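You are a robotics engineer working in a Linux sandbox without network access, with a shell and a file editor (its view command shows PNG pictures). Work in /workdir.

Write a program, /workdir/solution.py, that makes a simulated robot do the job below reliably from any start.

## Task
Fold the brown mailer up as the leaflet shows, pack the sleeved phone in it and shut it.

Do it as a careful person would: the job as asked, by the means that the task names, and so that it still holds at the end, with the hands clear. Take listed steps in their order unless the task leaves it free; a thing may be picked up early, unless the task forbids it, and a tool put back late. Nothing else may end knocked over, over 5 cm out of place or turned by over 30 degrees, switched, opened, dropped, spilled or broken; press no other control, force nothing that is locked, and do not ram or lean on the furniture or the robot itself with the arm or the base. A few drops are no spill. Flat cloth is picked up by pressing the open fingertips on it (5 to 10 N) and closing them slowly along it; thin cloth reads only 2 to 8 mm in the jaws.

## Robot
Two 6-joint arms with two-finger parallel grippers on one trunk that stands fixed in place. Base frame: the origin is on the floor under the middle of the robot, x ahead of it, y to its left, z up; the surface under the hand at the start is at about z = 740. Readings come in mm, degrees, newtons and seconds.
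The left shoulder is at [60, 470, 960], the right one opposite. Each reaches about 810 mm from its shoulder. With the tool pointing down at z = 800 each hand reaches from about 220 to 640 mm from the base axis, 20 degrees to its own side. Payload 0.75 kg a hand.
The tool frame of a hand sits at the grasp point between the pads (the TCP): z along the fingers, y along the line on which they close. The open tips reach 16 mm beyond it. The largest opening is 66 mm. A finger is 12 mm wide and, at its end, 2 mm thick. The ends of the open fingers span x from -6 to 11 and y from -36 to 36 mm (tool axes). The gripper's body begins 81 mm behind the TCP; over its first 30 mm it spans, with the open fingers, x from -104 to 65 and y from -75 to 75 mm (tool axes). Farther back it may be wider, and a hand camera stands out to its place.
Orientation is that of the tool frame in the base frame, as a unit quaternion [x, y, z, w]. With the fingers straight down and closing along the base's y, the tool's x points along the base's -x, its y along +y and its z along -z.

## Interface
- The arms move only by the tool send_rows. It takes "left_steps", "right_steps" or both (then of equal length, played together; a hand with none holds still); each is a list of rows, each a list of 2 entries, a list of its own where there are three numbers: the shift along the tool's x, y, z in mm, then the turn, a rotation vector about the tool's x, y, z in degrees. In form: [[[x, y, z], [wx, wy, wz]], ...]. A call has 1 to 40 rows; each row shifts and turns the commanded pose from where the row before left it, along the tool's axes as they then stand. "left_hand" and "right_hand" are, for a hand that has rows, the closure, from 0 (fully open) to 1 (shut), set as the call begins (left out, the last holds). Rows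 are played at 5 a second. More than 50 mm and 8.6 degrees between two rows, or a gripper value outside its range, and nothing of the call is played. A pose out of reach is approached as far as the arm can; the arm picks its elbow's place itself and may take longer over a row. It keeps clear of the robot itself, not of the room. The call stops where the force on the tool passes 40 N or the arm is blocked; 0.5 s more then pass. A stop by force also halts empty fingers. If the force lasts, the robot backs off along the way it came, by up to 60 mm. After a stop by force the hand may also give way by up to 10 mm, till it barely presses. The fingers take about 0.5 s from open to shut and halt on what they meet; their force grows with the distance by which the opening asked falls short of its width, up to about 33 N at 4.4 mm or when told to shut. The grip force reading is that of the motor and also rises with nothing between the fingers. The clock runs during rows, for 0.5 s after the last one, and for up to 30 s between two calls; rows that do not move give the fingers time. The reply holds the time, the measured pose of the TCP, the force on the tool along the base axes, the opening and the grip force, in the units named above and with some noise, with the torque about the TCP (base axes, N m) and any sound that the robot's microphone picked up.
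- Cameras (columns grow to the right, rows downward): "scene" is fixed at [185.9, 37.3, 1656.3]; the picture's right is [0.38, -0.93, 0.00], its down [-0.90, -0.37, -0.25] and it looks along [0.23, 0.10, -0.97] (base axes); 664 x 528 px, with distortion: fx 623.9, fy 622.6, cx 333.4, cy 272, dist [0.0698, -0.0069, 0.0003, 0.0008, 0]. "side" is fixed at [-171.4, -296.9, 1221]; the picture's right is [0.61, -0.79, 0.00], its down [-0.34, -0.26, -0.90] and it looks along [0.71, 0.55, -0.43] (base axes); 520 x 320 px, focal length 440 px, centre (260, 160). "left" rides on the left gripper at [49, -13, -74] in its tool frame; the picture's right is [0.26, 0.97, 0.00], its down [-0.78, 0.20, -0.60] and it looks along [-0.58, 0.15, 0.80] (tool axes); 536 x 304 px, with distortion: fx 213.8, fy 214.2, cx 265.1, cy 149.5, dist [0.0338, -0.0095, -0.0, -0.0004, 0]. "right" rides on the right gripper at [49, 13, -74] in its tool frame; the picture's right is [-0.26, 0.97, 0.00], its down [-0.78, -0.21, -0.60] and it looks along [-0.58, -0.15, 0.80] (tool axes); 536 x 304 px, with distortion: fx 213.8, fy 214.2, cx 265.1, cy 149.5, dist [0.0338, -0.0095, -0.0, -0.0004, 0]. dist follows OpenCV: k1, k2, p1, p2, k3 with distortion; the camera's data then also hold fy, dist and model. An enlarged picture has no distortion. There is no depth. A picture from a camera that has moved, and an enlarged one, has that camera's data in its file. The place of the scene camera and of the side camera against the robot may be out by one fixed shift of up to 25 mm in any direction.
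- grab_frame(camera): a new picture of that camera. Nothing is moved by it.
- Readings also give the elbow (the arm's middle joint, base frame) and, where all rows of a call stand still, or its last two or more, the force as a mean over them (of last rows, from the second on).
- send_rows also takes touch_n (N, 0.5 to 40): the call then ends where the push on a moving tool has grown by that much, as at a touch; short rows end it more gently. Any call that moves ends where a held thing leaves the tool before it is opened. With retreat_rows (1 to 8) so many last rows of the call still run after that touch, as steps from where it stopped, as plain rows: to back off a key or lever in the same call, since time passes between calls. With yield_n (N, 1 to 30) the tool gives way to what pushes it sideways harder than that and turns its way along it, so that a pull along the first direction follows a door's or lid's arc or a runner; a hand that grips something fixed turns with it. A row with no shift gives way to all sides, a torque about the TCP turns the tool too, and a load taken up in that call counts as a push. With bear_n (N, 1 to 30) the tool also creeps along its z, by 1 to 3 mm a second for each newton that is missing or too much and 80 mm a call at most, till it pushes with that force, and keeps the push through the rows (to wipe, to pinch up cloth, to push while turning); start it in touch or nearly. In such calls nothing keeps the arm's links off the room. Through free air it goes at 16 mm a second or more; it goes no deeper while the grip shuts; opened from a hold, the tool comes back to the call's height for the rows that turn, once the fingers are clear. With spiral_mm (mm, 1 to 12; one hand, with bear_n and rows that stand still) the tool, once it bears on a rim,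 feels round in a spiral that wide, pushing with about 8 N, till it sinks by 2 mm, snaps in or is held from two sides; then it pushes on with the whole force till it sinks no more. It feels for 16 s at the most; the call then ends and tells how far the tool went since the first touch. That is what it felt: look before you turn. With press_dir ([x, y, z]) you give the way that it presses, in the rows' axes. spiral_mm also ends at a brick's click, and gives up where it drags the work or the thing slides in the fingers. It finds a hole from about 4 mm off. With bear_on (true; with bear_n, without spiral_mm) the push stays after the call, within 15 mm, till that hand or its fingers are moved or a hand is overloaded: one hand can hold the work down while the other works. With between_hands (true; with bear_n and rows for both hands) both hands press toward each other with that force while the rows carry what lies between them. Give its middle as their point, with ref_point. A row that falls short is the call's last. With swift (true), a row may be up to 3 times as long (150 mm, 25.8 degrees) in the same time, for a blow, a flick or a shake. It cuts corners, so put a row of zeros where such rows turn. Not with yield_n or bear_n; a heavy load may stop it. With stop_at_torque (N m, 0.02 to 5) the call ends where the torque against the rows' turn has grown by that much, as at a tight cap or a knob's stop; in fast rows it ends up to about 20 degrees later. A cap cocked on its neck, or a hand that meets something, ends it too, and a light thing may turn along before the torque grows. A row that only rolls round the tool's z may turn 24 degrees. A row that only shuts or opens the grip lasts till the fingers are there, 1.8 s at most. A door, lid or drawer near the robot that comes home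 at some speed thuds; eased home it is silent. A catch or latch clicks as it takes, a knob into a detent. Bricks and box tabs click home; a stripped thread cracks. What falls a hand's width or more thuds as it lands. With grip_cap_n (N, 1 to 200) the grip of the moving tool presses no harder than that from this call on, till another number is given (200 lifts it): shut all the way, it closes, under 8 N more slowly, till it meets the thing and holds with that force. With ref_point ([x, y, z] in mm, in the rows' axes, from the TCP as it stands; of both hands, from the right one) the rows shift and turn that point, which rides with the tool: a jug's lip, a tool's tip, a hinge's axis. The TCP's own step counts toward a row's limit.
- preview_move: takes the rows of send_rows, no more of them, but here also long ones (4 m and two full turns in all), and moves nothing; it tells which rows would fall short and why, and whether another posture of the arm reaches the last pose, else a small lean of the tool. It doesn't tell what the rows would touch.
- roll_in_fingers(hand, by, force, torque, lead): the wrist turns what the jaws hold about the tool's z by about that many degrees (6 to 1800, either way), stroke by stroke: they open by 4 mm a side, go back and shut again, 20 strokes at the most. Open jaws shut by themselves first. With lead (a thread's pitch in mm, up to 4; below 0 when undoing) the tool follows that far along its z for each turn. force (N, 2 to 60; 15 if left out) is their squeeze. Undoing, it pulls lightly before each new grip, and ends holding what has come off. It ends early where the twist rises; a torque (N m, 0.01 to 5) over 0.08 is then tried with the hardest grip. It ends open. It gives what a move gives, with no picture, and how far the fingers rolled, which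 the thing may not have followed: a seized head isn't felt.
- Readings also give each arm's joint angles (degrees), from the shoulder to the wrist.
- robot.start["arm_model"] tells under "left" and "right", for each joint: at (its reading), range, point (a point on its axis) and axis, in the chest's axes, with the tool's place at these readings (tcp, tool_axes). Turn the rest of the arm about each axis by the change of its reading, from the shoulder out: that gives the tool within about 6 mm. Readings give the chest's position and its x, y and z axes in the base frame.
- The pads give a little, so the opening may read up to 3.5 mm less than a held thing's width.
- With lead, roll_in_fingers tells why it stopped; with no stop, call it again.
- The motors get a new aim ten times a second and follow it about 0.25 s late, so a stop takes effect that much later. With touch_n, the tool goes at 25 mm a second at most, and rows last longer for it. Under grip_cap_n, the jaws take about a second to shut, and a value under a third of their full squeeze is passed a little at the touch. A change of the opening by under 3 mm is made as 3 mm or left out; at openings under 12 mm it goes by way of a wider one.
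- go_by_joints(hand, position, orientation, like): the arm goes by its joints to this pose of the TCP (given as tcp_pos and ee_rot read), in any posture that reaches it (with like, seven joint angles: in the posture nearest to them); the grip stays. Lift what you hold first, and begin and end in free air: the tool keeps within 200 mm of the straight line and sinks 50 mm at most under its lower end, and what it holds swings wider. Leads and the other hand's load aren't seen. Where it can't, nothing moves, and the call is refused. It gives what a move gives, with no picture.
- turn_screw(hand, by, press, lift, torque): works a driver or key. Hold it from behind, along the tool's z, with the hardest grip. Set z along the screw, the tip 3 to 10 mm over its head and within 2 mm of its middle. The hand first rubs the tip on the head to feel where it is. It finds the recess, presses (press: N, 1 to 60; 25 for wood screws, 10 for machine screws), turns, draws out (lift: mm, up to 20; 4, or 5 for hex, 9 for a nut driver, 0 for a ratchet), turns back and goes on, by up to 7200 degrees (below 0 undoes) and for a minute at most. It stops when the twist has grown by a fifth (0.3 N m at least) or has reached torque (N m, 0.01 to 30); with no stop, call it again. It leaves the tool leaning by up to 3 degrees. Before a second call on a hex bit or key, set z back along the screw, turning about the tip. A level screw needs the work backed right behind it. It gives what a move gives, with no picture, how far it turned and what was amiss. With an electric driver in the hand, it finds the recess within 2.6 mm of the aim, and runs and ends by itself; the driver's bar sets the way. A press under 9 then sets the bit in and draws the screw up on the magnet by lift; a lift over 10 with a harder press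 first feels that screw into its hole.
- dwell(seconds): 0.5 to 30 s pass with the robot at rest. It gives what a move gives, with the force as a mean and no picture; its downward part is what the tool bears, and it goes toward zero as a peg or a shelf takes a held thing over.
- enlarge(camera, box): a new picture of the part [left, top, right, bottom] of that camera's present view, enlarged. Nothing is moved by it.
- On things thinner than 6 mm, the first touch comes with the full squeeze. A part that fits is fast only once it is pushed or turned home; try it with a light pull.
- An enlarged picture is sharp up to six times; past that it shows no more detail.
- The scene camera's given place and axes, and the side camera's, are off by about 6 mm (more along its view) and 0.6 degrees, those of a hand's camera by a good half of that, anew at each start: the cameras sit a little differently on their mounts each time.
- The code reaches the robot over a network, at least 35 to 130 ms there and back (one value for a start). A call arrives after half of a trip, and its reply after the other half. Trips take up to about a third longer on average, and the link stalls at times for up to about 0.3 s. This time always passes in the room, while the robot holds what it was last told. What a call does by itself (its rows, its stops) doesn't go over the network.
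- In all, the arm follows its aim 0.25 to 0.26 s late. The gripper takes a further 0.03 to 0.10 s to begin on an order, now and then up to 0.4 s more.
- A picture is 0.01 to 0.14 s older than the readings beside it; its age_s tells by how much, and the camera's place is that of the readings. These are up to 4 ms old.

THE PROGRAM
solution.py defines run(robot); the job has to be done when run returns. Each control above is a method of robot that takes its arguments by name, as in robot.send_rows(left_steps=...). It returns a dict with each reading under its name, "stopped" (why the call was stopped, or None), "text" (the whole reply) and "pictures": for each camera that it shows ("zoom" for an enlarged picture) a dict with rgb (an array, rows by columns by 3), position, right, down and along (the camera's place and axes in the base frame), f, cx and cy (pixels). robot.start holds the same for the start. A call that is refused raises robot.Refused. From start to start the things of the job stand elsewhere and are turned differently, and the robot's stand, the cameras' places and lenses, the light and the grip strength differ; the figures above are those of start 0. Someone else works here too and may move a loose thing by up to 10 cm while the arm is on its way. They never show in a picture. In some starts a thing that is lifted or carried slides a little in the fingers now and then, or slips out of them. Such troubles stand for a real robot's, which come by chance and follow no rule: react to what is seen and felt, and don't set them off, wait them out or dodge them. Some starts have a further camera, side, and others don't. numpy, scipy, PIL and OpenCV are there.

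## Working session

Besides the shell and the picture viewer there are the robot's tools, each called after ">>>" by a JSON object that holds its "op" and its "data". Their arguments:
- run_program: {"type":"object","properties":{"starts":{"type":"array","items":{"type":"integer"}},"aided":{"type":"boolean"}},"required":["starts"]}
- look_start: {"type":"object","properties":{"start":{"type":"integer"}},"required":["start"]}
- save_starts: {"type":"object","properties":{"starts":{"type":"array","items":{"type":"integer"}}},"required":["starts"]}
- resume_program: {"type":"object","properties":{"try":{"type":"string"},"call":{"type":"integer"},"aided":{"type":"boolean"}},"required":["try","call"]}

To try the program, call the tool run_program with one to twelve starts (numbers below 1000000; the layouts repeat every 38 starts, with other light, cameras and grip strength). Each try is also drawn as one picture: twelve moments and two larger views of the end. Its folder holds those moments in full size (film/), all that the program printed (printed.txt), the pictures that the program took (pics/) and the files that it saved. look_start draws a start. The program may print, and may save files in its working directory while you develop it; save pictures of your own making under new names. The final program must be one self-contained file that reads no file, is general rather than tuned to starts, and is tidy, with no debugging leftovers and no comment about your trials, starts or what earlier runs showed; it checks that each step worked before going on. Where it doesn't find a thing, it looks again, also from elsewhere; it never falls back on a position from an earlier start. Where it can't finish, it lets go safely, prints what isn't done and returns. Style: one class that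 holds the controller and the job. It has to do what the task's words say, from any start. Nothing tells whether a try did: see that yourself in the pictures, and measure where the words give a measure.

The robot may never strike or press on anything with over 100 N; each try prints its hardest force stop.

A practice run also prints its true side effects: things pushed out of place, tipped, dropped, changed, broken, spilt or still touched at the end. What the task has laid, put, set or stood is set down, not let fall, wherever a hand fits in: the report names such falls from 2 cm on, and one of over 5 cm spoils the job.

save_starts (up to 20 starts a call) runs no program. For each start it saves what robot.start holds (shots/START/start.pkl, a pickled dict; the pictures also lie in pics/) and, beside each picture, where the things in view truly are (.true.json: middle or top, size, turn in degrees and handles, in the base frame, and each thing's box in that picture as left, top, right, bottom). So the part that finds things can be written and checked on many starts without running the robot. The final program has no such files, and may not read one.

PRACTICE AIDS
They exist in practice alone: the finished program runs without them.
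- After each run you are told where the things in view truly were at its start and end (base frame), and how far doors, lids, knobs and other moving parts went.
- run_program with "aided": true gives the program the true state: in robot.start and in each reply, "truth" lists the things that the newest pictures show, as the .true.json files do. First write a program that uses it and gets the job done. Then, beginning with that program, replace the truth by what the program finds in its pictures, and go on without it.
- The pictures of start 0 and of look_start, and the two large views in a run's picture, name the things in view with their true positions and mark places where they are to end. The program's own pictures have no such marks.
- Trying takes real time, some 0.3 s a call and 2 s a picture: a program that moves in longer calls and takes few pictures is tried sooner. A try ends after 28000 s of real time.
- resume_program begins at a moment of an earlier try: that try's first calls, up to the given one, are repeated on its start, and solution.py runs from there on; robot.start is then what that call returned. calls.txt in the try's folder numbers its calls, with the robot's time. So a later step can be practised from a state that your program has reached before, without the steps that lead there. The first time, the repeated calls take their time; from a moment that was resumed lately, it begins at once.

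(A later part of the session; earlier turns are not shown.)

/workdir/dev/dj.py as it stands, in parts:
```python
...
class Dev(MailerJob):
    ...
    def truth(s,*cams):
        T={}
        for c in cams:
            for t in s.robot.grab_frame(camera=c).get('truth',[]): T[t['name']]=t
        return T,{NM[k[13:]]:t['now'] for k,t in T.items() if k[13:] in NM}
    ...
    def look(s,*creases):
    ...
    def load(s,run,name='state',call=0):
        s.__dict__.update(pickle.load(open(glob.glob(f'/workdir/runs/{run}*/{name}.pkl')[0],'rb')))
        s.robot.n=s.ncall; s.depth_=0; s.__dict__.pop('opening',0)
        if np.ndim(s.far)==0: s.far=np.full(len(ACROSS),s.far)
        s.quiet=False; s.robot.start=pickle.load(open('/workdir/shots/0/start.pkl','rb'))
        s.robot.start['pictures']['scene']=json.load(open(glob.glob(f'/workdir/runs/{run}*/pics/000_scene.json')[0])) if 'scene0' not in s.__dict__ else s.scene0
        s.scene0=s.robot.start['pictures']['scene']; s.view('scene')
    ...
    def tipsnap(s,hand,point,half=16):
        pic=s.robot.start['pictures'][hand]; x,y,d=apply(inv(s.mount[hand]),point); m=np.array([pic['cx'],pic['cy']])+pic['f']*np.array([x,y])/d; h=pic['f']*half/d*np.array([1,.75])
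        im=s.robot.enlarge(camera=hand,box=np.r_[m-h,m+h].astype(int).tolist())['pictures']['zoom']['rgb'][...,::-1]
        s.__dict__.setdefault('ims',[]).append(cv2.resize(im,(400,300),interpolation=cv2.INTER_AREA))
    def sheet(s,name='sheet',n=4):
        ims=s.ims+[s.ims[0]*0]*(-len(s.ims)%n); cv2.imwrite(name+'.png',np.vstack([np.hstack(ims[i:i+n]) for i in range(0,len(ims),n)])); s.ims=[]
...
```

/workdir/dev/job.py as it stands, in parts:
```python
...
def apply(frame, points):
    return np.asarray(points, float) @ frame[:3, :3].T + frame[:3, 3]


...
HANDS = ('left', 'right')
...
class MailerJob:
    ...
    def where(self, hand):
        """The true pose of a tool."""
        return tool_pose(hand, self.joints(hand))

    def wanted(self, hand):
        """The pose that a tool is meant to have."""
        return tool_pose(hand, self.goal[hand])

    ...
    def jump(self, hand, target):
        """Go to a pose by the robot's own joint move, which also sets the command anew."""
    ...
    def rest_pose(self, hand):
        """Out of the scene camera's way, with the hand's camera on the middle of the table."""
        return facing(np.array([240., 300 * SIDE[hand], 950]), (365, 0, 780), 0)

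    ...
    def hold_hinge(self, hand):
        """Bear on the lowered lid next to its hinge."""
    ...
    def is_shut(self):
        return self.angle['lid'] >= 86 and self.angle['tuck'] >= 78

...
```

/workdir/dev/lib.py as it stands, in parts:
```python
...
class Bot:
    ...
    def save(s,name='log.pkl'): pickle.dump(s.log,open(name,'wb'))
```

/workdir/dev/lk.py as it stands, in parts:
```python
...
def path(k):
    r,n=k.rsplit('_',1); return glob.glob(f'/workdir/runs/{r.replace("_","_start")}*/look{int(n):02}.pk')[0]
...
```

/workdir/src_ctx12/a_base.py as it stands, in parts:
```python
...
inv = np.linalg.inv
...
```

View /workdir/runs/150_start344/film.png

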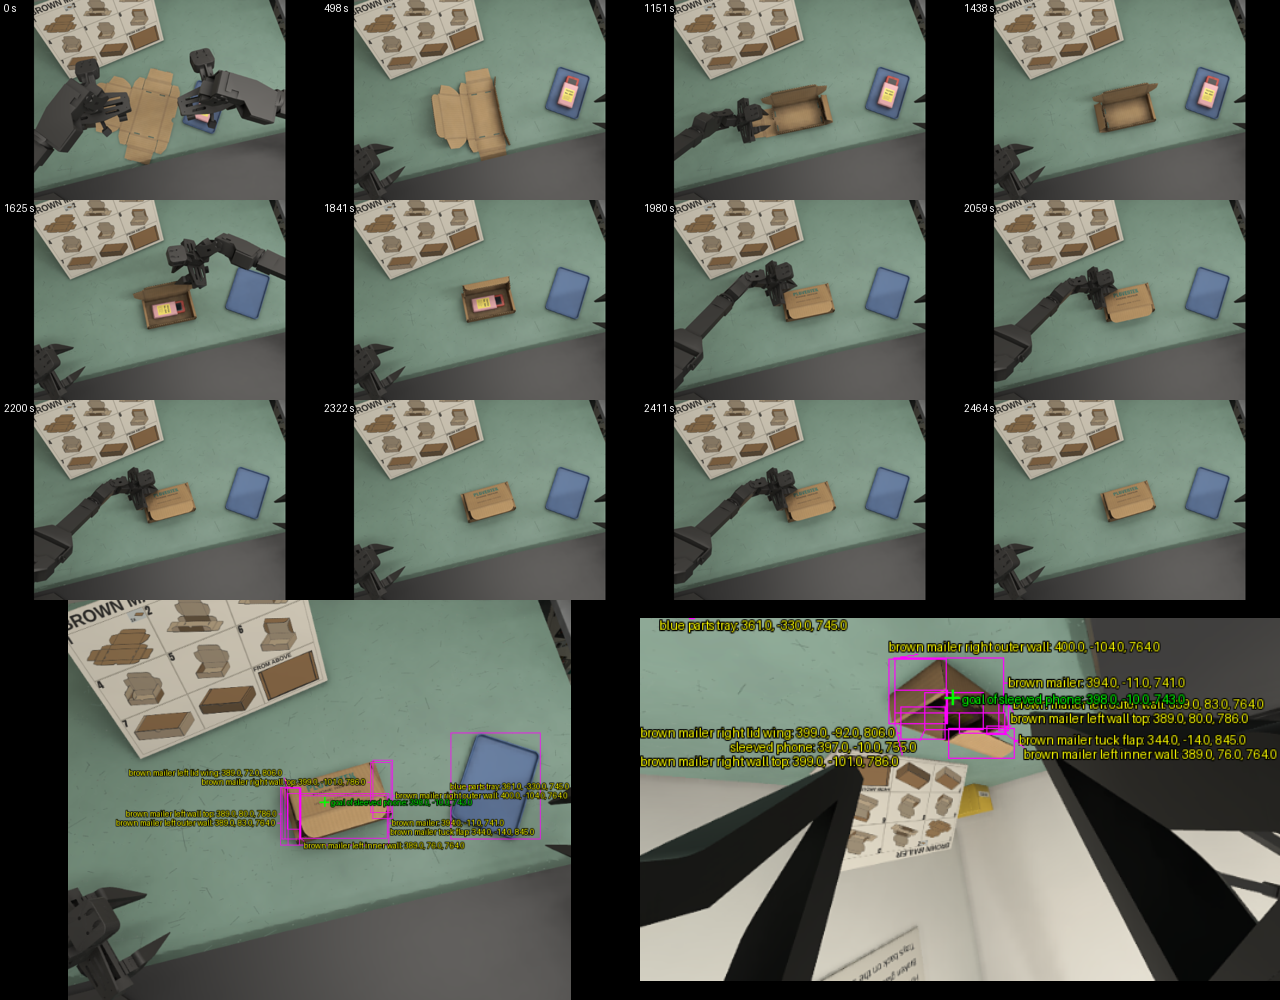

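```bash
cd /workdir/runs/150_start344; ls pics/*.png | sed 's/pics\///' | sort -n | tail -75 | tr '\n' ' '; echo; cat /tmp/rp344.txt; sed -n 1,80p /workdir/dev/rp.py; grep -n "LID_CAUGHT =" /workdir/solution.py
```

```text
833_scene.png 834_zoom.png 835_zoom.png 836_scene.png 839_scene.png 866_scene.png 867_zoom.png 868_zoom.png 871_scene.png 898_scene.png 899_zoom.png 900_zoom.png 901_scene.png 902_zoom.png 903_zoom.png 906_scene.png 915_scene.png 916_zoom.png 917_zoom.png 920_scene.png 931_scene.png 932_zoom.png 933_zoom.png 936_scene.png 961_scene.png 962_zoom.png 963_zoom.png 966_scene.png 972_scene.png 973_zoom.png 1000_scene.png 1001_zoom.png 1002_zoom.png 1005_scene.png 1012_scene.png 1013_zoom.png 1040_scene.png 1041_zoom.png 1042_zoom.png 1045_scene.png 1051_scene.png 1052_zoom.png 1079_scene.png 1080_zoom.png 1081_zoom.png 1084_scene.png 1091_scene.png 1092_zoom.png 1119_scene.png 1120_zoom.png 1121_zoom.png 1124_scene.png 1131_scene.png 1132_zoom.png 1159_scene.png 1160_zoom.png 1161_zoom.png 1164_scene.png 1170_scene.png 1171_zoom.png 1198_scene.png 1199_zoom.png 1200_zoom.png 1203_scene.png 1210_scene.png 1211_zoom.png 1238_scene.png 1239_zoom.png 1240_zoom.png 1243_scene.png 1250_scene.png 1251_zoom.png 1278_scene.png 1279_zoom.png 1280_zoom.png 
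1 172 lift the front wall 0.99 [348.  17.] -2.3 front 14 back -0
2 197 lift the tuck flap 1.00 [349.  10.] -2.4 front 14 back 0 tuck 10
3 231 raise the front wall 0.97 [350.   8.] -2.0 front 89 back 0 Lfe -15 Rfe -16
4 265 lift the back wall 0.96 [352.   9.] -2.0 front 89 back 46
5 280 move the mailer 0.93 [320.  69.] -90.1 front 86 back 45
6 324 raise the back wall 0.95 [311.  70.] -87.2 front 86 back 91 Lbe -21 Rbe -21
7 338 move the mailer 0.97 [367.  19.] -89.9 front 86 back 90
8 369 fold the right back ear 0.97 [368.  16.] -89.7 front 86 back 85 Rbe 86
9 398 fold the right front ear 0.97 [370.  14.] -89.8 front 82 back 85 Rfe 87
10 429 fold the left back ear 0.97 [373.  15.] -90.1 front 81 back 85 Lbe 82
11 458 fold the left front ear 0.95 [374.  16.] -90.4 front 79 back 85 Lfe 90
12 472 move the mailer 0.98 [345.  38.] -90.1 front 87 back 84
"""replay an unrecorded unaided run from its pictures alone: python3 rp.py RUN ; dumps lN.pkl (ncall = the look's last call)"""
from dry import *
from replay import Bot
import sys,os
class End(BaseException): pass
class RP(Dry):
    commands=MailerJob.commands; play=MailerJob.play; quiet=True
    def __init__(s,run):
        s.bot=Bot(run); super().__init__(None); s.robot=s.bot; s.n=0
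        s.calls=[int(l.split()[0]) for l in open(s.bot.dir+'/calls.txt') if 'grab' in l or 'enlarge' in l]; s.total=len(s.bot.files)
        s.bot.start.update({h+'_opening':66 for h in HANDS}); s.reply=s.bot.start
    def dbg(s,*a,**k): pass
    def note(s,*a): pass
    def take(s,n,r,k): return MailerJob.take(s,n,r,k)
    def adjust(s,sc): MailerJob.adjust(s,sc)
    def find_thing(s,*a): return MailerJob.find_thing(s,*a)
    def check_still(s):
        if s.bot.files[0].endswith('scene.png') and not s.bot.files[1].endswith('zoom.png'): s.view('scene')
    def seat_tabs(s,h): super().seat_tabs(h); s.clicks=2
    def attempt(s,what,*a): was=getattr(s,'what',''); s.what=what; MailerJob.attempt(s,what,*a); s.what=was
    def look(s,*c):
        if not s.bot.files: raise End
        old=dict(s.angle); MailerJob.look(s,*c); s.n+=1; call=s.calls[s.total-len(s.bot.files)-1]
        print(s.n,call,s.what,f'{s.share:.2f}',s.box[:2,3].round(),round(yaw_of(s.box),1),' '.join(f'{SH(k)} {v:.0f}' for k,v in s.angle.items() if k in c or k in('front','back') or abs(v-old[k])>3),flush=True)
        pickle.dump({k:v for k,v in s.__dict__.items() if k in('zero','mount','scene_frame','far','edge','box','angle','fixed','tray','tray_place','tray_moved','phone','surveys')}|{'ncall':call},open(f'{s.bot.dir}/l{s.n}.pkl','wb'))
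j=RP(sys.argv[1])
try:
    for st in j.ALL: getattr(j,st)()
except (End,IndexError,Trouble) as e: print('end',repr(e))
239:LID_CAUGHT = 66                                             # from this angle on, the front wall bars the tuck flap
```

```bash
cd /workdir/runs/150_start344; python3 - <<'E'
from PIL import Image, ImageDraw
import glob,re
fs=sorted(glob.glob('pics/*_zoom.png'),key=lambda f:int(re.findall(r'(\d+)_',f)[0]))
fs=[f for f in fs if int(re.findall(r'(\d+)_',f)[0])>=930][:12]
W,H=480,330
m=Image.new('RGB',(W*3,H*4))
for i,f in enumerate(fs):
    im=Image.open(f).convert('RGB'); im.thumbnail((W,H)); ImageDraw.Draw(im).text((4,4),f,fill=(255,255,0)); m.paste(im,((i%3)*W,(i//3)*H))
m.save('/tmp/m344.png')
E
```

```text
(no output)
```

View /tmp/m344.png

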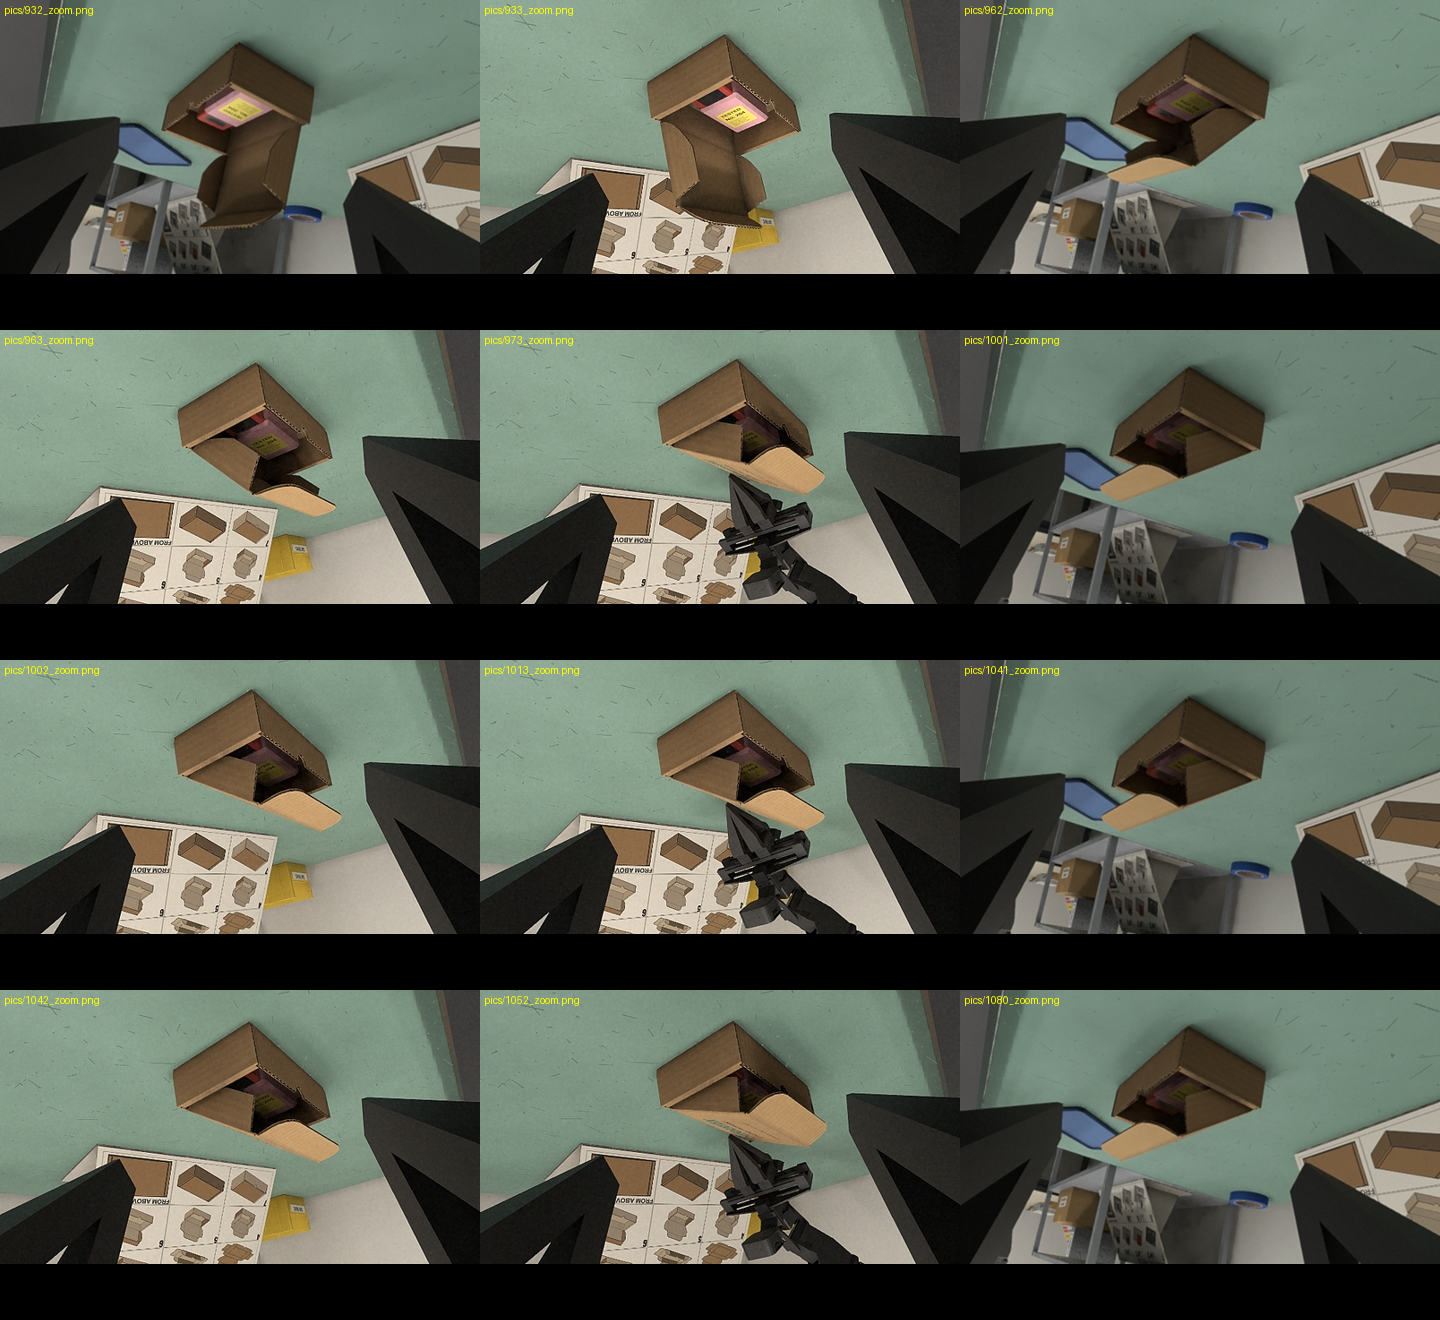

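```bash
cd /workdir; ls -t dev | head -40; cat /tmp/rp344.txt | tail -8
```

```text
job.py
final_150.py
final.py
dry.py
__pycache__
rolltest.py
prytest.py
final_140.py
final_137.py
holds.py
rolls.py
pic.py
final_old.py
e3.py
dj.py
e2.py
m302.png
t37.py
e1.py
rp.py
replay.py
m.png
t39.py
final_121.py
t38.py
t4.py
t36.py
rq.py
final_b.py
t35.png
t35.py
t34.py
t33.py
t32.py
t31.png
t31.py
t30.py
pp.py
t25.py
rec.py
11 458 fold the left front ear 0.95 [374.  16.] -90.4 front 79 back 85 Lfe 90
12 472 move the mailer 0.98 [345.  38.] -90.1 front 87 back 84
13 497 lift the right side flap 0.98 [346.  41.] -90.5 front 87 back 84 Router 1 Rtop -21 Rinner 34
14 500 lift the right side flap 0.99 [346.  41.] -90.5 front 87 back 84 Router -0 Rinner 13
15 540 raise the right side wall 0.98 [346.  39.] -90.6 front 88 back 87 Router 50 Rtop 50 Rinner 26
16 543 raise the right side wall 0.98 [346.  39.] -90.6 front 88 back 87 Router 50 Rinner 22
17 582 latch the right side wall 0.98 [348.  42.] -90.7 front 87 back 90 Router 90 Rtop 97 Rinner 49
18 597 press the right side wall home 0.98 [348.  41.] -90.9 front 87 back 90
```

```bash
cd /workdir; cat dev/build.py; ls src; sed -n 631,850p solution.py
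```

```text
"""assemble src -> /workdir/solution.py (and a copy in dev/final.py)"""
import glob,re
t=''.join(open(f).read() for f in sorted(glob.glob('/workdir/src/[a-z]_*.py')))
t=re.sub(r'(?m)^ *self\.(dbg|note|dump)\(.*\n','',t)
t=re.sub(r'(?m)^ *self\.(share|still) = .*\n','',t)
assert not re.search(r'dbg|\.note|dump',t)
compile(t,'solution.py','exec')
for p in ('/workdir/solution.py','/workdir/dev/final.py'): open(p,'w').write(t)
print(len(t.split('\n')),'lines; long:',sum(len(l)>120 for l in t.split('\n')))
a_base.py
b_vision.py
c_motion.py
d_look.py
e_ops.py
f_lid.py
g_job.py
z_tail.py
    def opening(self, hand):
        return self.reply[hand + '_opening']

    def read_pose(self, hand):
        return pose(self.reply[hand + '_tcp_pos'], Rotation.from_quat(self.reply[hand + '_ee_rot']).as_matrix())

    def joints(self, hand):
        """The true joint angles of an arm."""
        return joints_for(hand, self.read_pose(hand)) + self.zero[hand]

    def where(self, hand):
        """The true pose of a tool."""
        return tool_pose(hand, self.joints(hand))

    def wanted(self, hand):
        """The pose that a tool is meant to have."""
        return tool_pose(hand, self.goal[hand])

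    def holding(self, hand):
        """The command that a stop leaves behind: the one that holds the sagging arm where it is."""
        q = self.joints(hand)
        return tool_pose(hand, q - self.zero[hand] + overdrive(hand, q, 0, NO_FORCE, TIP))

    def adopt(self, hand):
        """Go on from the measured pose."""
        self.command[hand], self.goal[hand] = self.holding(hand), self.joints(hand)
        self.heading[hand], self.force[hand] = np.zeros(6), NO_FORCE

    def solve(self, hand, target):
        q = joints_for(hand, target)
        if leeway(q) < 0:
            raise Trouble(f'a joint of the {hand} arm would pass its range')
        return q

    def room(self, hand, poses):
        """How far some tool poses keep from the ends of the joints' ranges, the stand and the leaflet."""
        least = np.inf
        for target in poses:
            x, _, z = apply(target, GRIPPER).T
            stand = np.maximum(x - STAND_FRONT, z - STAND_TOP).min()
            leaflet = (self.far.min() + LEAFLET_LEAN * (z - TABLE) - x).min()
            try:
                least = min(least, leeway(joints_for(hand, target)), stand / 2, leaflet / 2)
            except Trouble:
                return -99
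        return least

    def commands(self, hand, path, forces=None):
        """The poses to command for a path of joint angles, pushing with the given forces (base axes)."""
        poses = []
        for q, force in zip(path, forces or [self.force[hand]] * len(path)):
            if abs(q - self.goal[hand]).max() > 60:
                raise Trouble(f'the {hand} wrist would flip')
            self.heading[hand] = np.clip(self.heading[hand] + (q - self.goal[hand]) / .04, -1, 1)
            self.goal[hand], self.force[hand] = q, np.asarray(force, float)
            extra = overdrive(hand, q, self.heading[hand], self.force[hand], self.contact[hand])
            poses.append(tool_pose(hand, q - self.zero[hand] + extra))
        return poses

    def take_rows(self, todo):
        """As many rows as one call takes toward some commanded poses, and the pose that each row leads to."""
        rows, origin = {hand + '_steps': [] for hand in todo[0]}, []
        for index, poses in enumerate(todo):
            changes = [inv(self.command[hand]) @ poses[hand] for hand in poses]
            parts = max(math.ceil(max(norm(c[:3, 3]) / 49, norm(rotvec(c[:3, :3])) / 8.5, 1)) for c in changes)
            if len(origin) + parts > 40:
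                break
            origin += [index] * parts
            for (hand, target), change in zip(poses.items(), changes):
                shift, turn = change[:3, 3] / parts, rotvec(change[:3, :3]) / parts
                rows[hand + '_steps'] += [[(rot(*turn * i).T @ shift).tolist(), turn.tolist()] for i in range(parts)]
                self.command[hand] = target
        return rows, origin

    def send(self, commands, loaded=False, **options):
        """Play equally long lists of commanded poses for one hand or both. Card that slides
        out of the jaws ends a call; unless the hand is loaded, the move then goes on."""
        todo = [dict(zip(commands, poses)) for poses in zip(*commands.values())]
        while todo:
            rows, origin = self.take_rows(todo)
            self.reply = self.robot.send_rows(**rows, **options)
            self.clicks += str(self.reply.get('heard')).count('click')
            cause = self.reply['stopped'] or next((key for key in self.reply if 'out of reach' in key), None)
            if not cause:
                todo = todo[origin[-1] + 1:]
            elif 'left the tool' in cause and not loaded:
                row = re.search(r'row (\d+)', cause)
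                done = origin[min(int(row[1]), len(origin)) - 1] if row else origin[-1]
                todo = [{**self.command, **poses} for poses in todo[done:]]
                self.command = {hand: self.holding(hand) for hand in HANDS}
            else:
                for hand in HANDS:
                    self.adopt(hand)
                raise Trouble(cause)

    def play(self, hand, path, forces=None, grip=None, **options):
        """Go through joint angles, one a row; `grip` sets the opening."""
        if grip is not None:
            options[hand + '_hand'] = 1 - grip / OPEN
        self.send({hand: self.commands(hand, path, forces)}, **options)

    def follow(self, hand, poses, forces=None, **options):
        """Go through tool poses and let the arm settle at the last."""
        path = [self.solve(hand, target) for target in poses]
        self.play(hand, path + path[-1:], forces and forces + forces[-1:], **options)

    def glide(self, hand, target, mm=25, degrees=7, **options):
        """Go straight to a pose, by so much a row."""
        self.follow(hand, line(self.wanted(hand), target, mm, degrees), **options)

    def shift(self, hand, vector, mm=25, **options):
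        self.glide(hand, pose(vector) @ self.wanted(hand), mm, **options)

    def back_off(self, hand, distance, mm, **options):
        """Draw a hand back along its fingers."""
        self.shift(hand, -distance * self.wanted(hand)[:3, 2], mm, **options)

    def stay(self, hand, rows=4, force=None, **options):
        """Keep the pose while the force changes or the fingers move."""
        before = self.force[hand]
        after = before if force is None else np.array(force, float)
        forces = [before + (after - before) * min(1, (i + 1) / 3) for i in range(rows)]
        self.play(hand, [self.goal[hand]] * rows, forces, **options)

    def bear(self, hand, force, rows=4, **options):
        """Push with a force from where the hand has come to rest."""
        self.goal[hand] = self.joints(hand)
        self.stay(hand, rows, force, **options)

    def press(self, hand, target, force):
        """Set the fingertips down where a pose has them touch, and bear on that surface."""
        self.glide(hand, above(target, 6), 10)
        self.glide(hand, above(target, -2), 2)
        for _ in range(3):
            self.bear(hand, (0, 0, -force))
            if self.reply[hand + '_ft_force'][2] > force + 2:
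                break

    def bend(self, hand, poses, forces, calls, **options):
        """Follow poses against a load, in several calls, and make up for the arm's give after each.
        Gives the shift that was needed for that."""
        extra = np.zeros(3)
        for part in np.array_split(np.arange(len(poses)), calls):
            self.follow(hand, [pose(extra) @ poses[i] for i in part], [forces[i] for i in part], **options)
            short = apply(poses[part[-1]], self.contact[hand]) - apply(self.where(hand), self.contact[hand])
            extra = np.clip(extra + .7 * short, -10, 10)
        return extra

    def creep(self, hand, target, mm, degrees, force, calls, **options):
        """Go straight to a pose with a steady push, making up for the arm's give."""
        way = line(self.wanted(hand), target, mm, degrees)
        self.bend(hand, way, [force] * len(way), calls, **options)

    def swing(self, hand, target, **options):
        """Go to a pose by the joints, through free air."""
        start, end = self.goal[hand], self.solve(hand, target)
        count = max(1, math.ceil((abs(end - start) / (6, 6, 6, 10, 8, 12)).max()))
        path = [start + (end - start) * t for t in steps(0, count, 1) / count] + [end]
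        self.play(hand, path, [NO_FORCE] * len(path), **options)

    def jump(self, hand, target):
        """Go to a pose by the robot's own joint move, which also sets the command anew."""
        q = self.solve(hand, target)
        command = tool_pose(hand, q - self.zero[hand])
        self.reply = self.robot.go_by_joints(
            hand=hand, position=command[:3, 3].tolist(),
            orientation=Rotation.from_matrix(command[:3, :3]).as_quat().tolist(),
            like=np.insert(q - self.zero[hand], 2, 0).tolist())
        self.adopt(hand)
        self.command[hand], self.goal[hand] = command, q

    def wait(self, seconds):
        self.reply = self.robot.dwell(seconds=seconds)

    def rest_pose(self, hand):
        """Out of the scene camera's way, with the hand's camera on the middle of the table."""
        return facing(np.array([240., 300 * SIDE[hand], 950]), (365, 0, 780), 0)

    def set_gate(self, hand, out, up, target=None):
        """Put a hand's way out above a pose, or else its own, and to its own side."""
        self.gate[hand] = pose((0, out * SIDE[hand], up)) @ (self.wanted(hand) if target is None else target)

    def enter(self, hand, target, opening, out=120, up=80):
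        """Come to a pose near the work from above and from the hand's own side."""
        self.set_gate(hand, out, up, target)
        self.swing(hand, self.gate[hand], grip=opening)
        self.glide(hand, target)
        if self.gate[OTHER[hand]] is None:
            self.check_still()

    def leave(self, hand, up=0):
        """Lift off the work, go out by the gate, and rest."""
        if up:
            self.stay(hand, 3, NO_FORCE)
            self.shift(hand, (0, 0, up), 12)
        if self.gate[hand] is not None:
            self.glide(hand, self.gate[hand])
            self.gate[hand] = None
        self.contact[hand] = TIP
        self.swing(hand, self.rest_pose(hand), grip=OPEN)
        self.jump(hand, self.rest_pose(hand))

    def withdraw(self):
        """Let go, draw both hands back along their fingers and rest them. A move that fails is passed over."""
        moves = (lambda: self.bear(hand, NO_FORCE, grip=min(OPEN, self.opening(hand) + 12), grip_cap_n=FULL_SQUEEZE),
                 lambda: self.back_off(hand, 15, 8),
                 lambda: self.back_off(hand, 40, 8, grip=OPEN),
                 lambda: self.shift(hand, (0, 90 * SIDE[hand], 70)),
                 lambda: self.jump(hand, self.rest_pose(hand)))
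        for hand in sorted(HANDS, key=lambda hand: -self.where(hand)[2, 3]):
            self.gate[hand], self.contact[hand] = None, TIP
            if norm(self.where(hand)[:3, 3] - self.rest_pose(hand)[:3, 3]) < 25:
                continue
            for move in moves:
                try:
                    move()
                except (Trouble, self.robot.Refused) as trouble:
                    print(f'drawing the {hand} hand back: {trouble}')

    # ------------------------------------------------------------ looking
```

```bash
cd /workdir; cat dev/rolltest.py; echo ------; sed -n 1,200p dev/dj.py | head -150; echo -----; head -c 600 dev/job.py; echo; ls -t runs | head -30; tail -3 /tmp/rp344.txt
```

```text
import sys; sys.path.insert(0,'/workdir/dev')
from dj import *
class D(Dev):
    def dbg(s,tag,hand=None,cams=None):
        if tag[:4] not in ('roll','bend','end','rock','pres','star'): return
        T,a=s.truth('scene',hand); Mi=inv(s.box); w=s.reply[hand+'_opening']; c=s.contact[hand]; c=np.array([c[0],np.sign(c[1])*w/2,c[2]]); m=T.get('brown mailer',{})
        sg=END[hand]; pt=apply(Mi@s.where(hand),c); er=apply(Mi@s.where(hand),TIP)-apply(Mi@s.wanted(hand),TIP); F=s.reply[hand+'_ft_force']@s.box[:3,:3]
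        print(f"{tag:8} a {93.2-sg*pt[0]:4.1f} z {pt[2]:4.1f} e {-sg*er[0]:4.1f} {er[2]:4.1f} w {w} g {s.reply[hand+'_gripper_force']} F {sg*F[0]:4.1f} {F[2]:4.1f} |",*[a.get(n,'-') for n in SIDE_FLAP[hand]],'| ears',a.get(hand+' front ear','-'),a.get(hand+' back ear','-'),'| fb',a.get('front','-'),a.get('back','-'),*m.get('centre',[])[:2],m.get('yaw'),'| h',apply(Mi@s.where(OTHER[hand]),s.contact[OTHER[hand]]))
def go(robot,run,dump,hand,cls=D,more=True,way=True):
    j=cls(robot); j.load(run,dump)
    for h in HANDS: j.jump(h,j.rest_pose(h))
    j.dbg('start',hand)
    j.hold_side(OTHER[hand]); j.clicks=0; j.dbg('start',hand)
    try:
        j.roll_over(hand,way)
        if more: j.pinch_wall(hand); j.seat_tabs(hand)
    except Trouble as t: print(t)
    print('clicks',j.clicks); return j
------
"""dev wrapper round the assembled job"""
import glob,json,pickle,numpy as np
src=''.join(open(f).read() for f in sorted(glob.glob('/workdir/src/[a-y]_*.py'))); open('/workdir/dev/job.py','w').write(src)
from job import *
np.set_printoptions(precision=1,suppress=True,linewidth=220)
NM={'front wall':'front','back wall':'back','lid':'lid','tuck flap':'tuck'}
for h in HANDS: NM.update({f'{h} {a}':f'{h} {b}' for a,b in {'outer wall':'outer','wall top':'top','inner wall':'inner','front ear':'front ear','back ear':'back ear','lid wing':'wing'}.items()})
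SH=lambda n:''.join(w[0].upper() if w in HANDS else w[0]+'e' if w in('front','back') and 'ear' in n else '' if w=='ear' else w for w in n.split())
def fit_truth(T):
    A=[];B=[]
    if 'brown mailer' not in T: return None
    A.append((0,0)); B.append(T['brown mailer']['centre'][:2]); y0=T['brown mailer']['yaw']
    for k,p in (('front wall',(0,-54)),('back wall',(0,54)),('left outer wall',(-93.2,0)),('right outer wall',(93.2,0))):
        if 'brown mailer '+k in T: A.append(p); B.append(T['brown mailer '+k]['pivot'][:2])
    A=np.c_[np.array(A,float),np.zeros(len(A))]; B=np.array(B)
    x=least_squares(lambda x:np.r_[(apply(on_table(*x),A)[:,:2]-B).ravel(),x[2]-y0],[*B[0],y0]).x
    return on_table(*x)
class Spy:
    def __init__(s,r): s.r=r; s.n=0
    def __getattr__(s,n):
        f=getattr(s.r,n)
        if not callable(f) or n=='Refused': return f
        def g(**k):
            s.n+=1; r=f(**k)
            if 'out of reach' in r.get('text',''): print('SHORT',[l[:300] for l in r['text'].split('\n') if 'reach' in l])
            if r.get('stopped'): print('STOP',r['stopped'][:70])
            if r.get("heard"): print("HEARD",r["heard"])
            return r
        return g
class Dev(MailerJob):
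    quiet=False; eps=1.2; tags=()
    def truth(s,*cams):
        T={}
        for c in cams:
            for t in s.robot.grab_frame(camera=c).get('truth',[]): T[t['name']]=t
        return T,{NM[k[13:]]:t['now'] for k,t in T.items() if k[13:] in NM}
    def dbg(s,tag,hand=None,cams=None):
        if s.quiet is True: return
        loud=s.quiet!=2 or tag in s.tags
        T,a=({},{}) if not loud else s.truth(*(cams or ([hand] if hand else ['scene']))); m=T.get('brown mailer',{}); o=''
        if hand:
            Mi=inv(s.box); w=s.reply[hand+'_opening']; c=s.contact[hand]; c=np.array([c[0],np.sign(c[1])*w/2,c[2]])
            o=f"pt {apply(Mi@s.where(hand),c)} err {apply(Mi@s.where(hand),TIP)-apply(Mi@s.wanted(hand),TIP)} w {w} g {s.reply[hand+'_gripper_force']} F {s.reply[hand+'_ft_force']@s.box[:3,:3]} oF {s.reply[OTHER[hand]+'_ft_force']@s.box[:3,:3]}"
        last=getattr(s,'_a',{}); (print if loud else s.trace)(tag,o,{SH(k):v for k,v in a.items() if abs(v-last.get(k,0))>s.eps},*([m['centre'],m['yaw'],m['tilt']] if m else [])); s._a={**last,**{k:v for k,v in a.items() if abs(v-last.get(k,0))>s.eps}}
    def trace(s,*a): print(s.robot.n,*a,file=open('trace.txt','a'))
    def __init__(s,robot): super().__init__(Spy(robot)); s.robot.n=0
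    def play(s,h,path,*a,**k):
        super().play(h,path,*a,**k)
        if not isinstance(s.robot.r,type): open('log.txt','a').write(' '.join(f'{v:.3f}' for v in np.r_[SIDE[h],s.goal[h],s.heading[h],s.force[h],s.joints(h)-s.goal[h],s.reply[h+'_ft_force'],getattr(s,'bias',{h:np.zeros(6)})[h]])+'\n')
    def note(s,*a):
        if a[0]=='STEP': s.trace(*a)
        if a[0]!='shot' or a[2]<.45: print(*[round(float(v),2) if isinstance(v,(float,np.floating)) else v for v in a])
    def take(s,n,r,k):
        v=super().take(n,r,k); s.__dict__.setdefault('T',{}).update({t['name']:t for t in r.get('truth',[])}); s.__dict__.setdefault('P',{})[n]=(r['pictures'][k],v.frame); return v
    def look(s,*creases):
        s.T={}; P=s.P={}; old=(s.box,dict(s.angle)); s.nlook=getattr(s,'nlook',0)+1
        try: super().look(*creases)
        finally:
            a={NM[k[13:]]:t['now'] for k,t in s.T.items() if k[13:] in NM}; b=fit_truth(s.T)
            if b is not None: b=getattr(s,'gauge',np.eye(4))@b
            pickle.dump(dict(pics=P,old=old,creases=creases,box=s.box if b is None else b,angle={**s.angle,**a},fresh=list(a),T=s.T),open(f'look{s.nlook:02}.pk','wb'))
            print(f'LOOK{s.nlook} {s.share:.2f}',s.box[:2,3].round(),round(yaw_of(s.box),1),'' if b is None else f'e{apply(inv(b),s.box[:3,3])[:2]} {wrap(yaw_of(s.box)-yaw_of(b)):.1f}',
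              ' '.join(f"{SH(k)} {v:.0f}"+(f'/{a[k]:.0f}' if k in a else '') for k,v in s.angle.items() if k in creases or abs(v-old[1][k])>3 or abs(v-a.get(k,v))>5))
    def check_still(s):
        try: super().check_still()
        finally:
            if s.still>10: print('still',s.still)
    def find_thing(s,name,so,k,h):
        s.T={}; f=super().find_thing(name,so,k,h); t=s.T.get('sleeved phone' if name=='phone' else 'blue parts tray')
        if t and h: print('  true',(f[:2,3]-apply(s.gauge,t['centre'])[:2]),round(wrap(2*(yaw_of(f)-t['yaw']))/2))
        return f
    def adjust(s,scene):
        super().adjust(scene); b=fit_truth(getattr(s,'T',{}))
        if b is not None: s.gauge=s.box@inv(b); print('GAUGE',s.box[:2,3]-b[:2,3],round(yaw_of(s.gauge),2))
    def dump(s,name='state',loud=True):
        pickle.dump({a:v for a,v in s.__dict__.items() if a not in('robot','reply','P','overview')}|{'ncall':s.robot.n+1},open(name+'.pkl','wb')); s.robot.dwell(seconds=.5); (print if loud else s.trace)('DUMP',name,s.robot.n)
    def load(s,run,name='state',call=0):
        s.__dict__.update(pickle.load(open(glob.glob(f'/workdir/runs/{run}*/{name}.pkl')[0],'rb')))
        s.robot.n=s.ncall; s.depth_=0; s.__dict__.pop('opening',0)
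        if np.ndim(s.far)==0: s.far=np.full(len(ACROSS),s.far)
        s.quiet=False; s.robot.start=pickle.load(open('/workdir/shots/0/start.pkl','rb'))
        s.robot.start['pictures']['scene']=json.load(open(glob.glob(f'/workdir/runs/{run}*/pics/000_scene.json')[0])) if 'scene0' not in s.__dict__ else s.scene0
        s.scene0=s.robot.start['pictures']['scene']; s.view('scene')
    def snap(s,hand,name,box=(150,60,390,240)):
        cv2.imwrite(name+'.png',s.robot.enlarge(camera=hand,box=list(box))['pictures']['zoom']['rgb'][...,::-1])
    def tipsnap(s,hand,point,half=16):
        pic=s.robot.start['pictures'][hand]; x,y,d=apply(inv(s.mount[hand]),point); m=np.array([pic['cx'],pic['cy']])+pic['f']*np.array([x,y])/d; h=pic['f']*half/d*np.array([1,.75])
        im=s.robot.enlarge(camera=hand,box=np.r_[m-h,m+h].astype(int).tolist())['pictures']['zoom']['rgb'][...,::-1]
        s.__dict__.setdefault('ims',[]).append(cv2.resize(im,(400,300),interpolation=cv2.INTER_AREA))
    def sheet(s,name='sheet',n=4):
        ims=s.ims+[s.ims[0]*0]*(-len(s.ims)%n); cv2.imwrite(name+'.png',np.vstack([np.hstack(ims[i:i+n]) for i in range(0,len(ims),n)])); s.ims=[]
    def attempt(s,what,done,step,*a):
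        was=done(); s.depth_=getattr(s,'depth_',0)+1; n=itertools.count()
        def noted(): s.note('STEP',what,next(n)); step()
        try: super().attempt(what,done,noted,*a)
        finally: s.depth_-=1
        if not was and not s.depth_: s.dump(what.replace(' ','_'),False)
    def stages(s,*names):
        try:
            for n in names: getattr(s,n)(); s.dump(n)
        except (Trouble,GiveUp,s.robot.Refused) as t: print('NOT DONE',t); s.dump('fail')
    ALL=('prepare','raise_walls','fold_ears','fold_sides','pack_phone','shut_lid','return_tray','inspect')
    def main(s,first='prepare',tags=()):
        import sys,time
        s.quiet=2; s.tags=tags; t=time.time(); sys.stdout=open('out.txt','w',buffering=1)
        try: s.stages(*s.ALL[s.ALL.index(first):])
        finally:
            sys.stdout=sys.__stdout__; L=open('out.txt').read().split('\n')
            print([l for l in L if l.startswith('NOT') or l.startswith('STEP') and l[-1]!='0'],round(time.time()-t))
-----
"""Fold the brown mailer, pack the sleeved phone in it and shut it.

The job follows the leaflet: front and back walls up, ears in, side walls up and rolled over till their tabs
click, phone in, wings and tuck flap bent, lid shut. Each crease is bent past its angle and held there, since
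card springs back. After each step, a model of the mailer is fitted to new pictures; a step that has not worked
is done again.

Lengths are in mm, angles in degrees and forces in N. A pose is a 4 x 4 matrix. The mailer's frame has its
origin under the middle of the base panel, x along its length and y toward th
150_start344
150_start347
150_start375
150_start348
150_start342
150_start346
150_start349
150_start350
150_start345
150_start341
150_start343
150_start368
149_start330
148_start330
147_start330
146_start337
145_start337
144_start337
143_start337
142_start337
141_start337
140_start330
140_start337
140_start332
140_start329
140_start327
140_start331
140_start333
140_start339
140_start328
20 637 lift the left side flap 0.98 [349.  -4.] -90.1 front 88 back 90 Louter 2 Ltop -14 Linner 25
21 640 lift the left side flap 0.98 [349.  -4.] -90.1 front 88 back 90 Louter 0 Linner 12
22 679 raise the left side wall 0.97 [350.  -2.] -89.9 front 88 back 90 Louter 51 Ltop 43 Linner 32
```

```bash
cd /workdir; python3 - <<'E'
import glob,re
d='runs/150_start344'
calls=[(int(l.split()[0]),l.split()[1],l.split()[-1]) for l in open(d+'/calls.txt') if 'grab' in l or 'enlarge' in l]
fs=sorted(glob.glob(d+'/pics/*.png'),key=lambda f:int(re.findall(r'(\d+)_',f.split('/')[-1])[0]))
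print(len(calls),len(fs))
for c,f in list(zip(calls[::-1],fs[::-1]))[::-1][-62:-36]: print(c,f.split('/')[-1])
E
for r in $(ls -td runs/14[5-9]* | head -3); do echo $r; cat $r/solution.py | head -40; done
```

```text
222 226
(858, '1773.3', 'enlarge') 902_zoom.png
(859, '1773.5', 'enlarge') 903_zoom.png
(862, '1782.0', 'grab_frame') 906_scene.png
(871, '1797.8', 'grab_frame') 915_scene.png
(872, '1798.2', 'enlarge') 916_zoom.png
(873, '1798.4', 'enlarge') 917_zoom.png
(876, '1806.4', 'grab_frame') 920_scene.png
(887, '1840.5', 'grab_frame') 931_scene.png
(888, '1840.9', 'enlarge') 932_zoom.png
(889, '1841.1', 'enlarge') 933_zoom.png
(892, '1849.9', 'grab_frame') 936_scene.png
(917, '1902.1', 'grab_frame') 961_scene.png
(918, '1902.4', 'enlarge') 962_zoom.png
(919, '1902.6', 'enlarge') 963_zoom.png
(922, '1909.5', 'grab_frame') 966_scene.png
(928, '1917.4', 'grab_frame') 972_scene.png
(929, '1917.7', 'enlarge') 973_zoom.png
(956, '1971.0', 'grab_frame') 1000_scene.png
(957, '1971.3', 'enlarge') 1001_zoom.png
(958, '1971.6', 'enlarge') 1002_zoom.png
(961, '1980.1', 'grab_frame') 1005_scene.png
(968, '1989.4', 'grab_frame') 1012_scene.png
(969, '1989.7', 'enlarge') 1013_zoom.png
(996, '2042.1', 'grab_frame') 1040_scene.png
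(997, '2042.4', 'enlarge') 1041_zoom.png
(998, '2042.6', 'enlarge') 1042_zoom.png
runs/149_start330
import sys; sys.path.insert(0,'/workdir/dev')
from rolltest import *
def run(robot): go(robot,'140_start330','l29','left')
runs/148_start330
import sys; sys.path.insert(0,'/workdir/dev')
from rolltest import *
def run(robot): go(robot,'140_start330','l29','left')
runs/147_start330
import sys; sys.path.insert(0,'/workdir/dev')
from rolltest import *
def run(robot): go(robot,'140_start330','l29','left')
```

```bash
cd /workdir; cat > dev/shuttest.py <<'E'
import sys; sys.path.insert(0,'/workdir/dev')
from dj import *
def dump_at(run,call):
    for f in glob.glob(f'/workdir/runs/{run}/l*.pkl'):
        if pickle.load(open(f,'rb')).get('ncall')==call: return f.split('/')[-1][:-4]
class D(Dev):
    watch=False
    def dbg(s,*a,**k): pass
    def show(s,hand):
        T,a=s.truth('scene',hand); Mi=inv(s.box); w=s.reply[hand+'_opening']; c=s.contact[hand]; m=T.get('brown mailer',{})
        W=Mi@s.where(hand); er=apply(W,c)-apply(Mi@s.wanted(hand),c); F=s.reply[hand+'_ft_force']@s.box[:3,:3]
        print(s.robot.n,hand[0],'pt',apply(W,c),'err',er,'w',w,'F',F,'| lid',a.get('lid'),'tuck',a.get('tuck'),'wings',a.get('left wing'),a.get('right wing'),'fb',a.get('front'),a.get('back'),m.get('centre'),m.get('yaw'),m.get('tilt'))
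    def follow(s,hand,*a,**k):
        super().follow(hand,*a,**k)
        if s.watch: s.show(hand); s.film(hand)
    def bear(s,hand,*a,**k):
        super().bear(hand,*a,**k)
        if s.watch: s.show(hand); s.film(hand)
    def film(s,hand):
        if hand=='right': s.tipsnap(hand,(3,0,16),55)
    def tuck_in(s,hand):
        s.watch=True
        try: super().tuck_in(hand)
        finally: s.watch=False; s.sheet(f'sheet{s.robot.n}')
    def leave(s,*a,**k):
        w,s.watch=s.watch,False; super().leave(*a,**k); s.watch=w
def start(robot,run,call,cls=D):
    j=cls(robot); j.load(run,dump_at(run,call))
    for h in HANDS: j.jump(h,j.rest_pose(h))
    return j
def go(robot,run,call,cls=D,tries=1):
    j=start(robot,run,call,cls); j.look('lid','tuck'); print({k:round(v) for k,v in j.angle.items()})
    for _ in range(tries):
        j.hold_hinge('left'); j.look('lid'); j.tuck_in('right'); j.look('lid','tuck')
        if j.is_shut(): break
    return j
E
cat > solution.py <<'E'
import sys; sys.path.insert(0,'/workdir/dev')
def run(robot):
    import shuttest
    shuttest.go(robot,'150_start344',919,tries=2)
E
cd dev; python3 -c "import shuttest; print('ok')"
```

```text
ok
```

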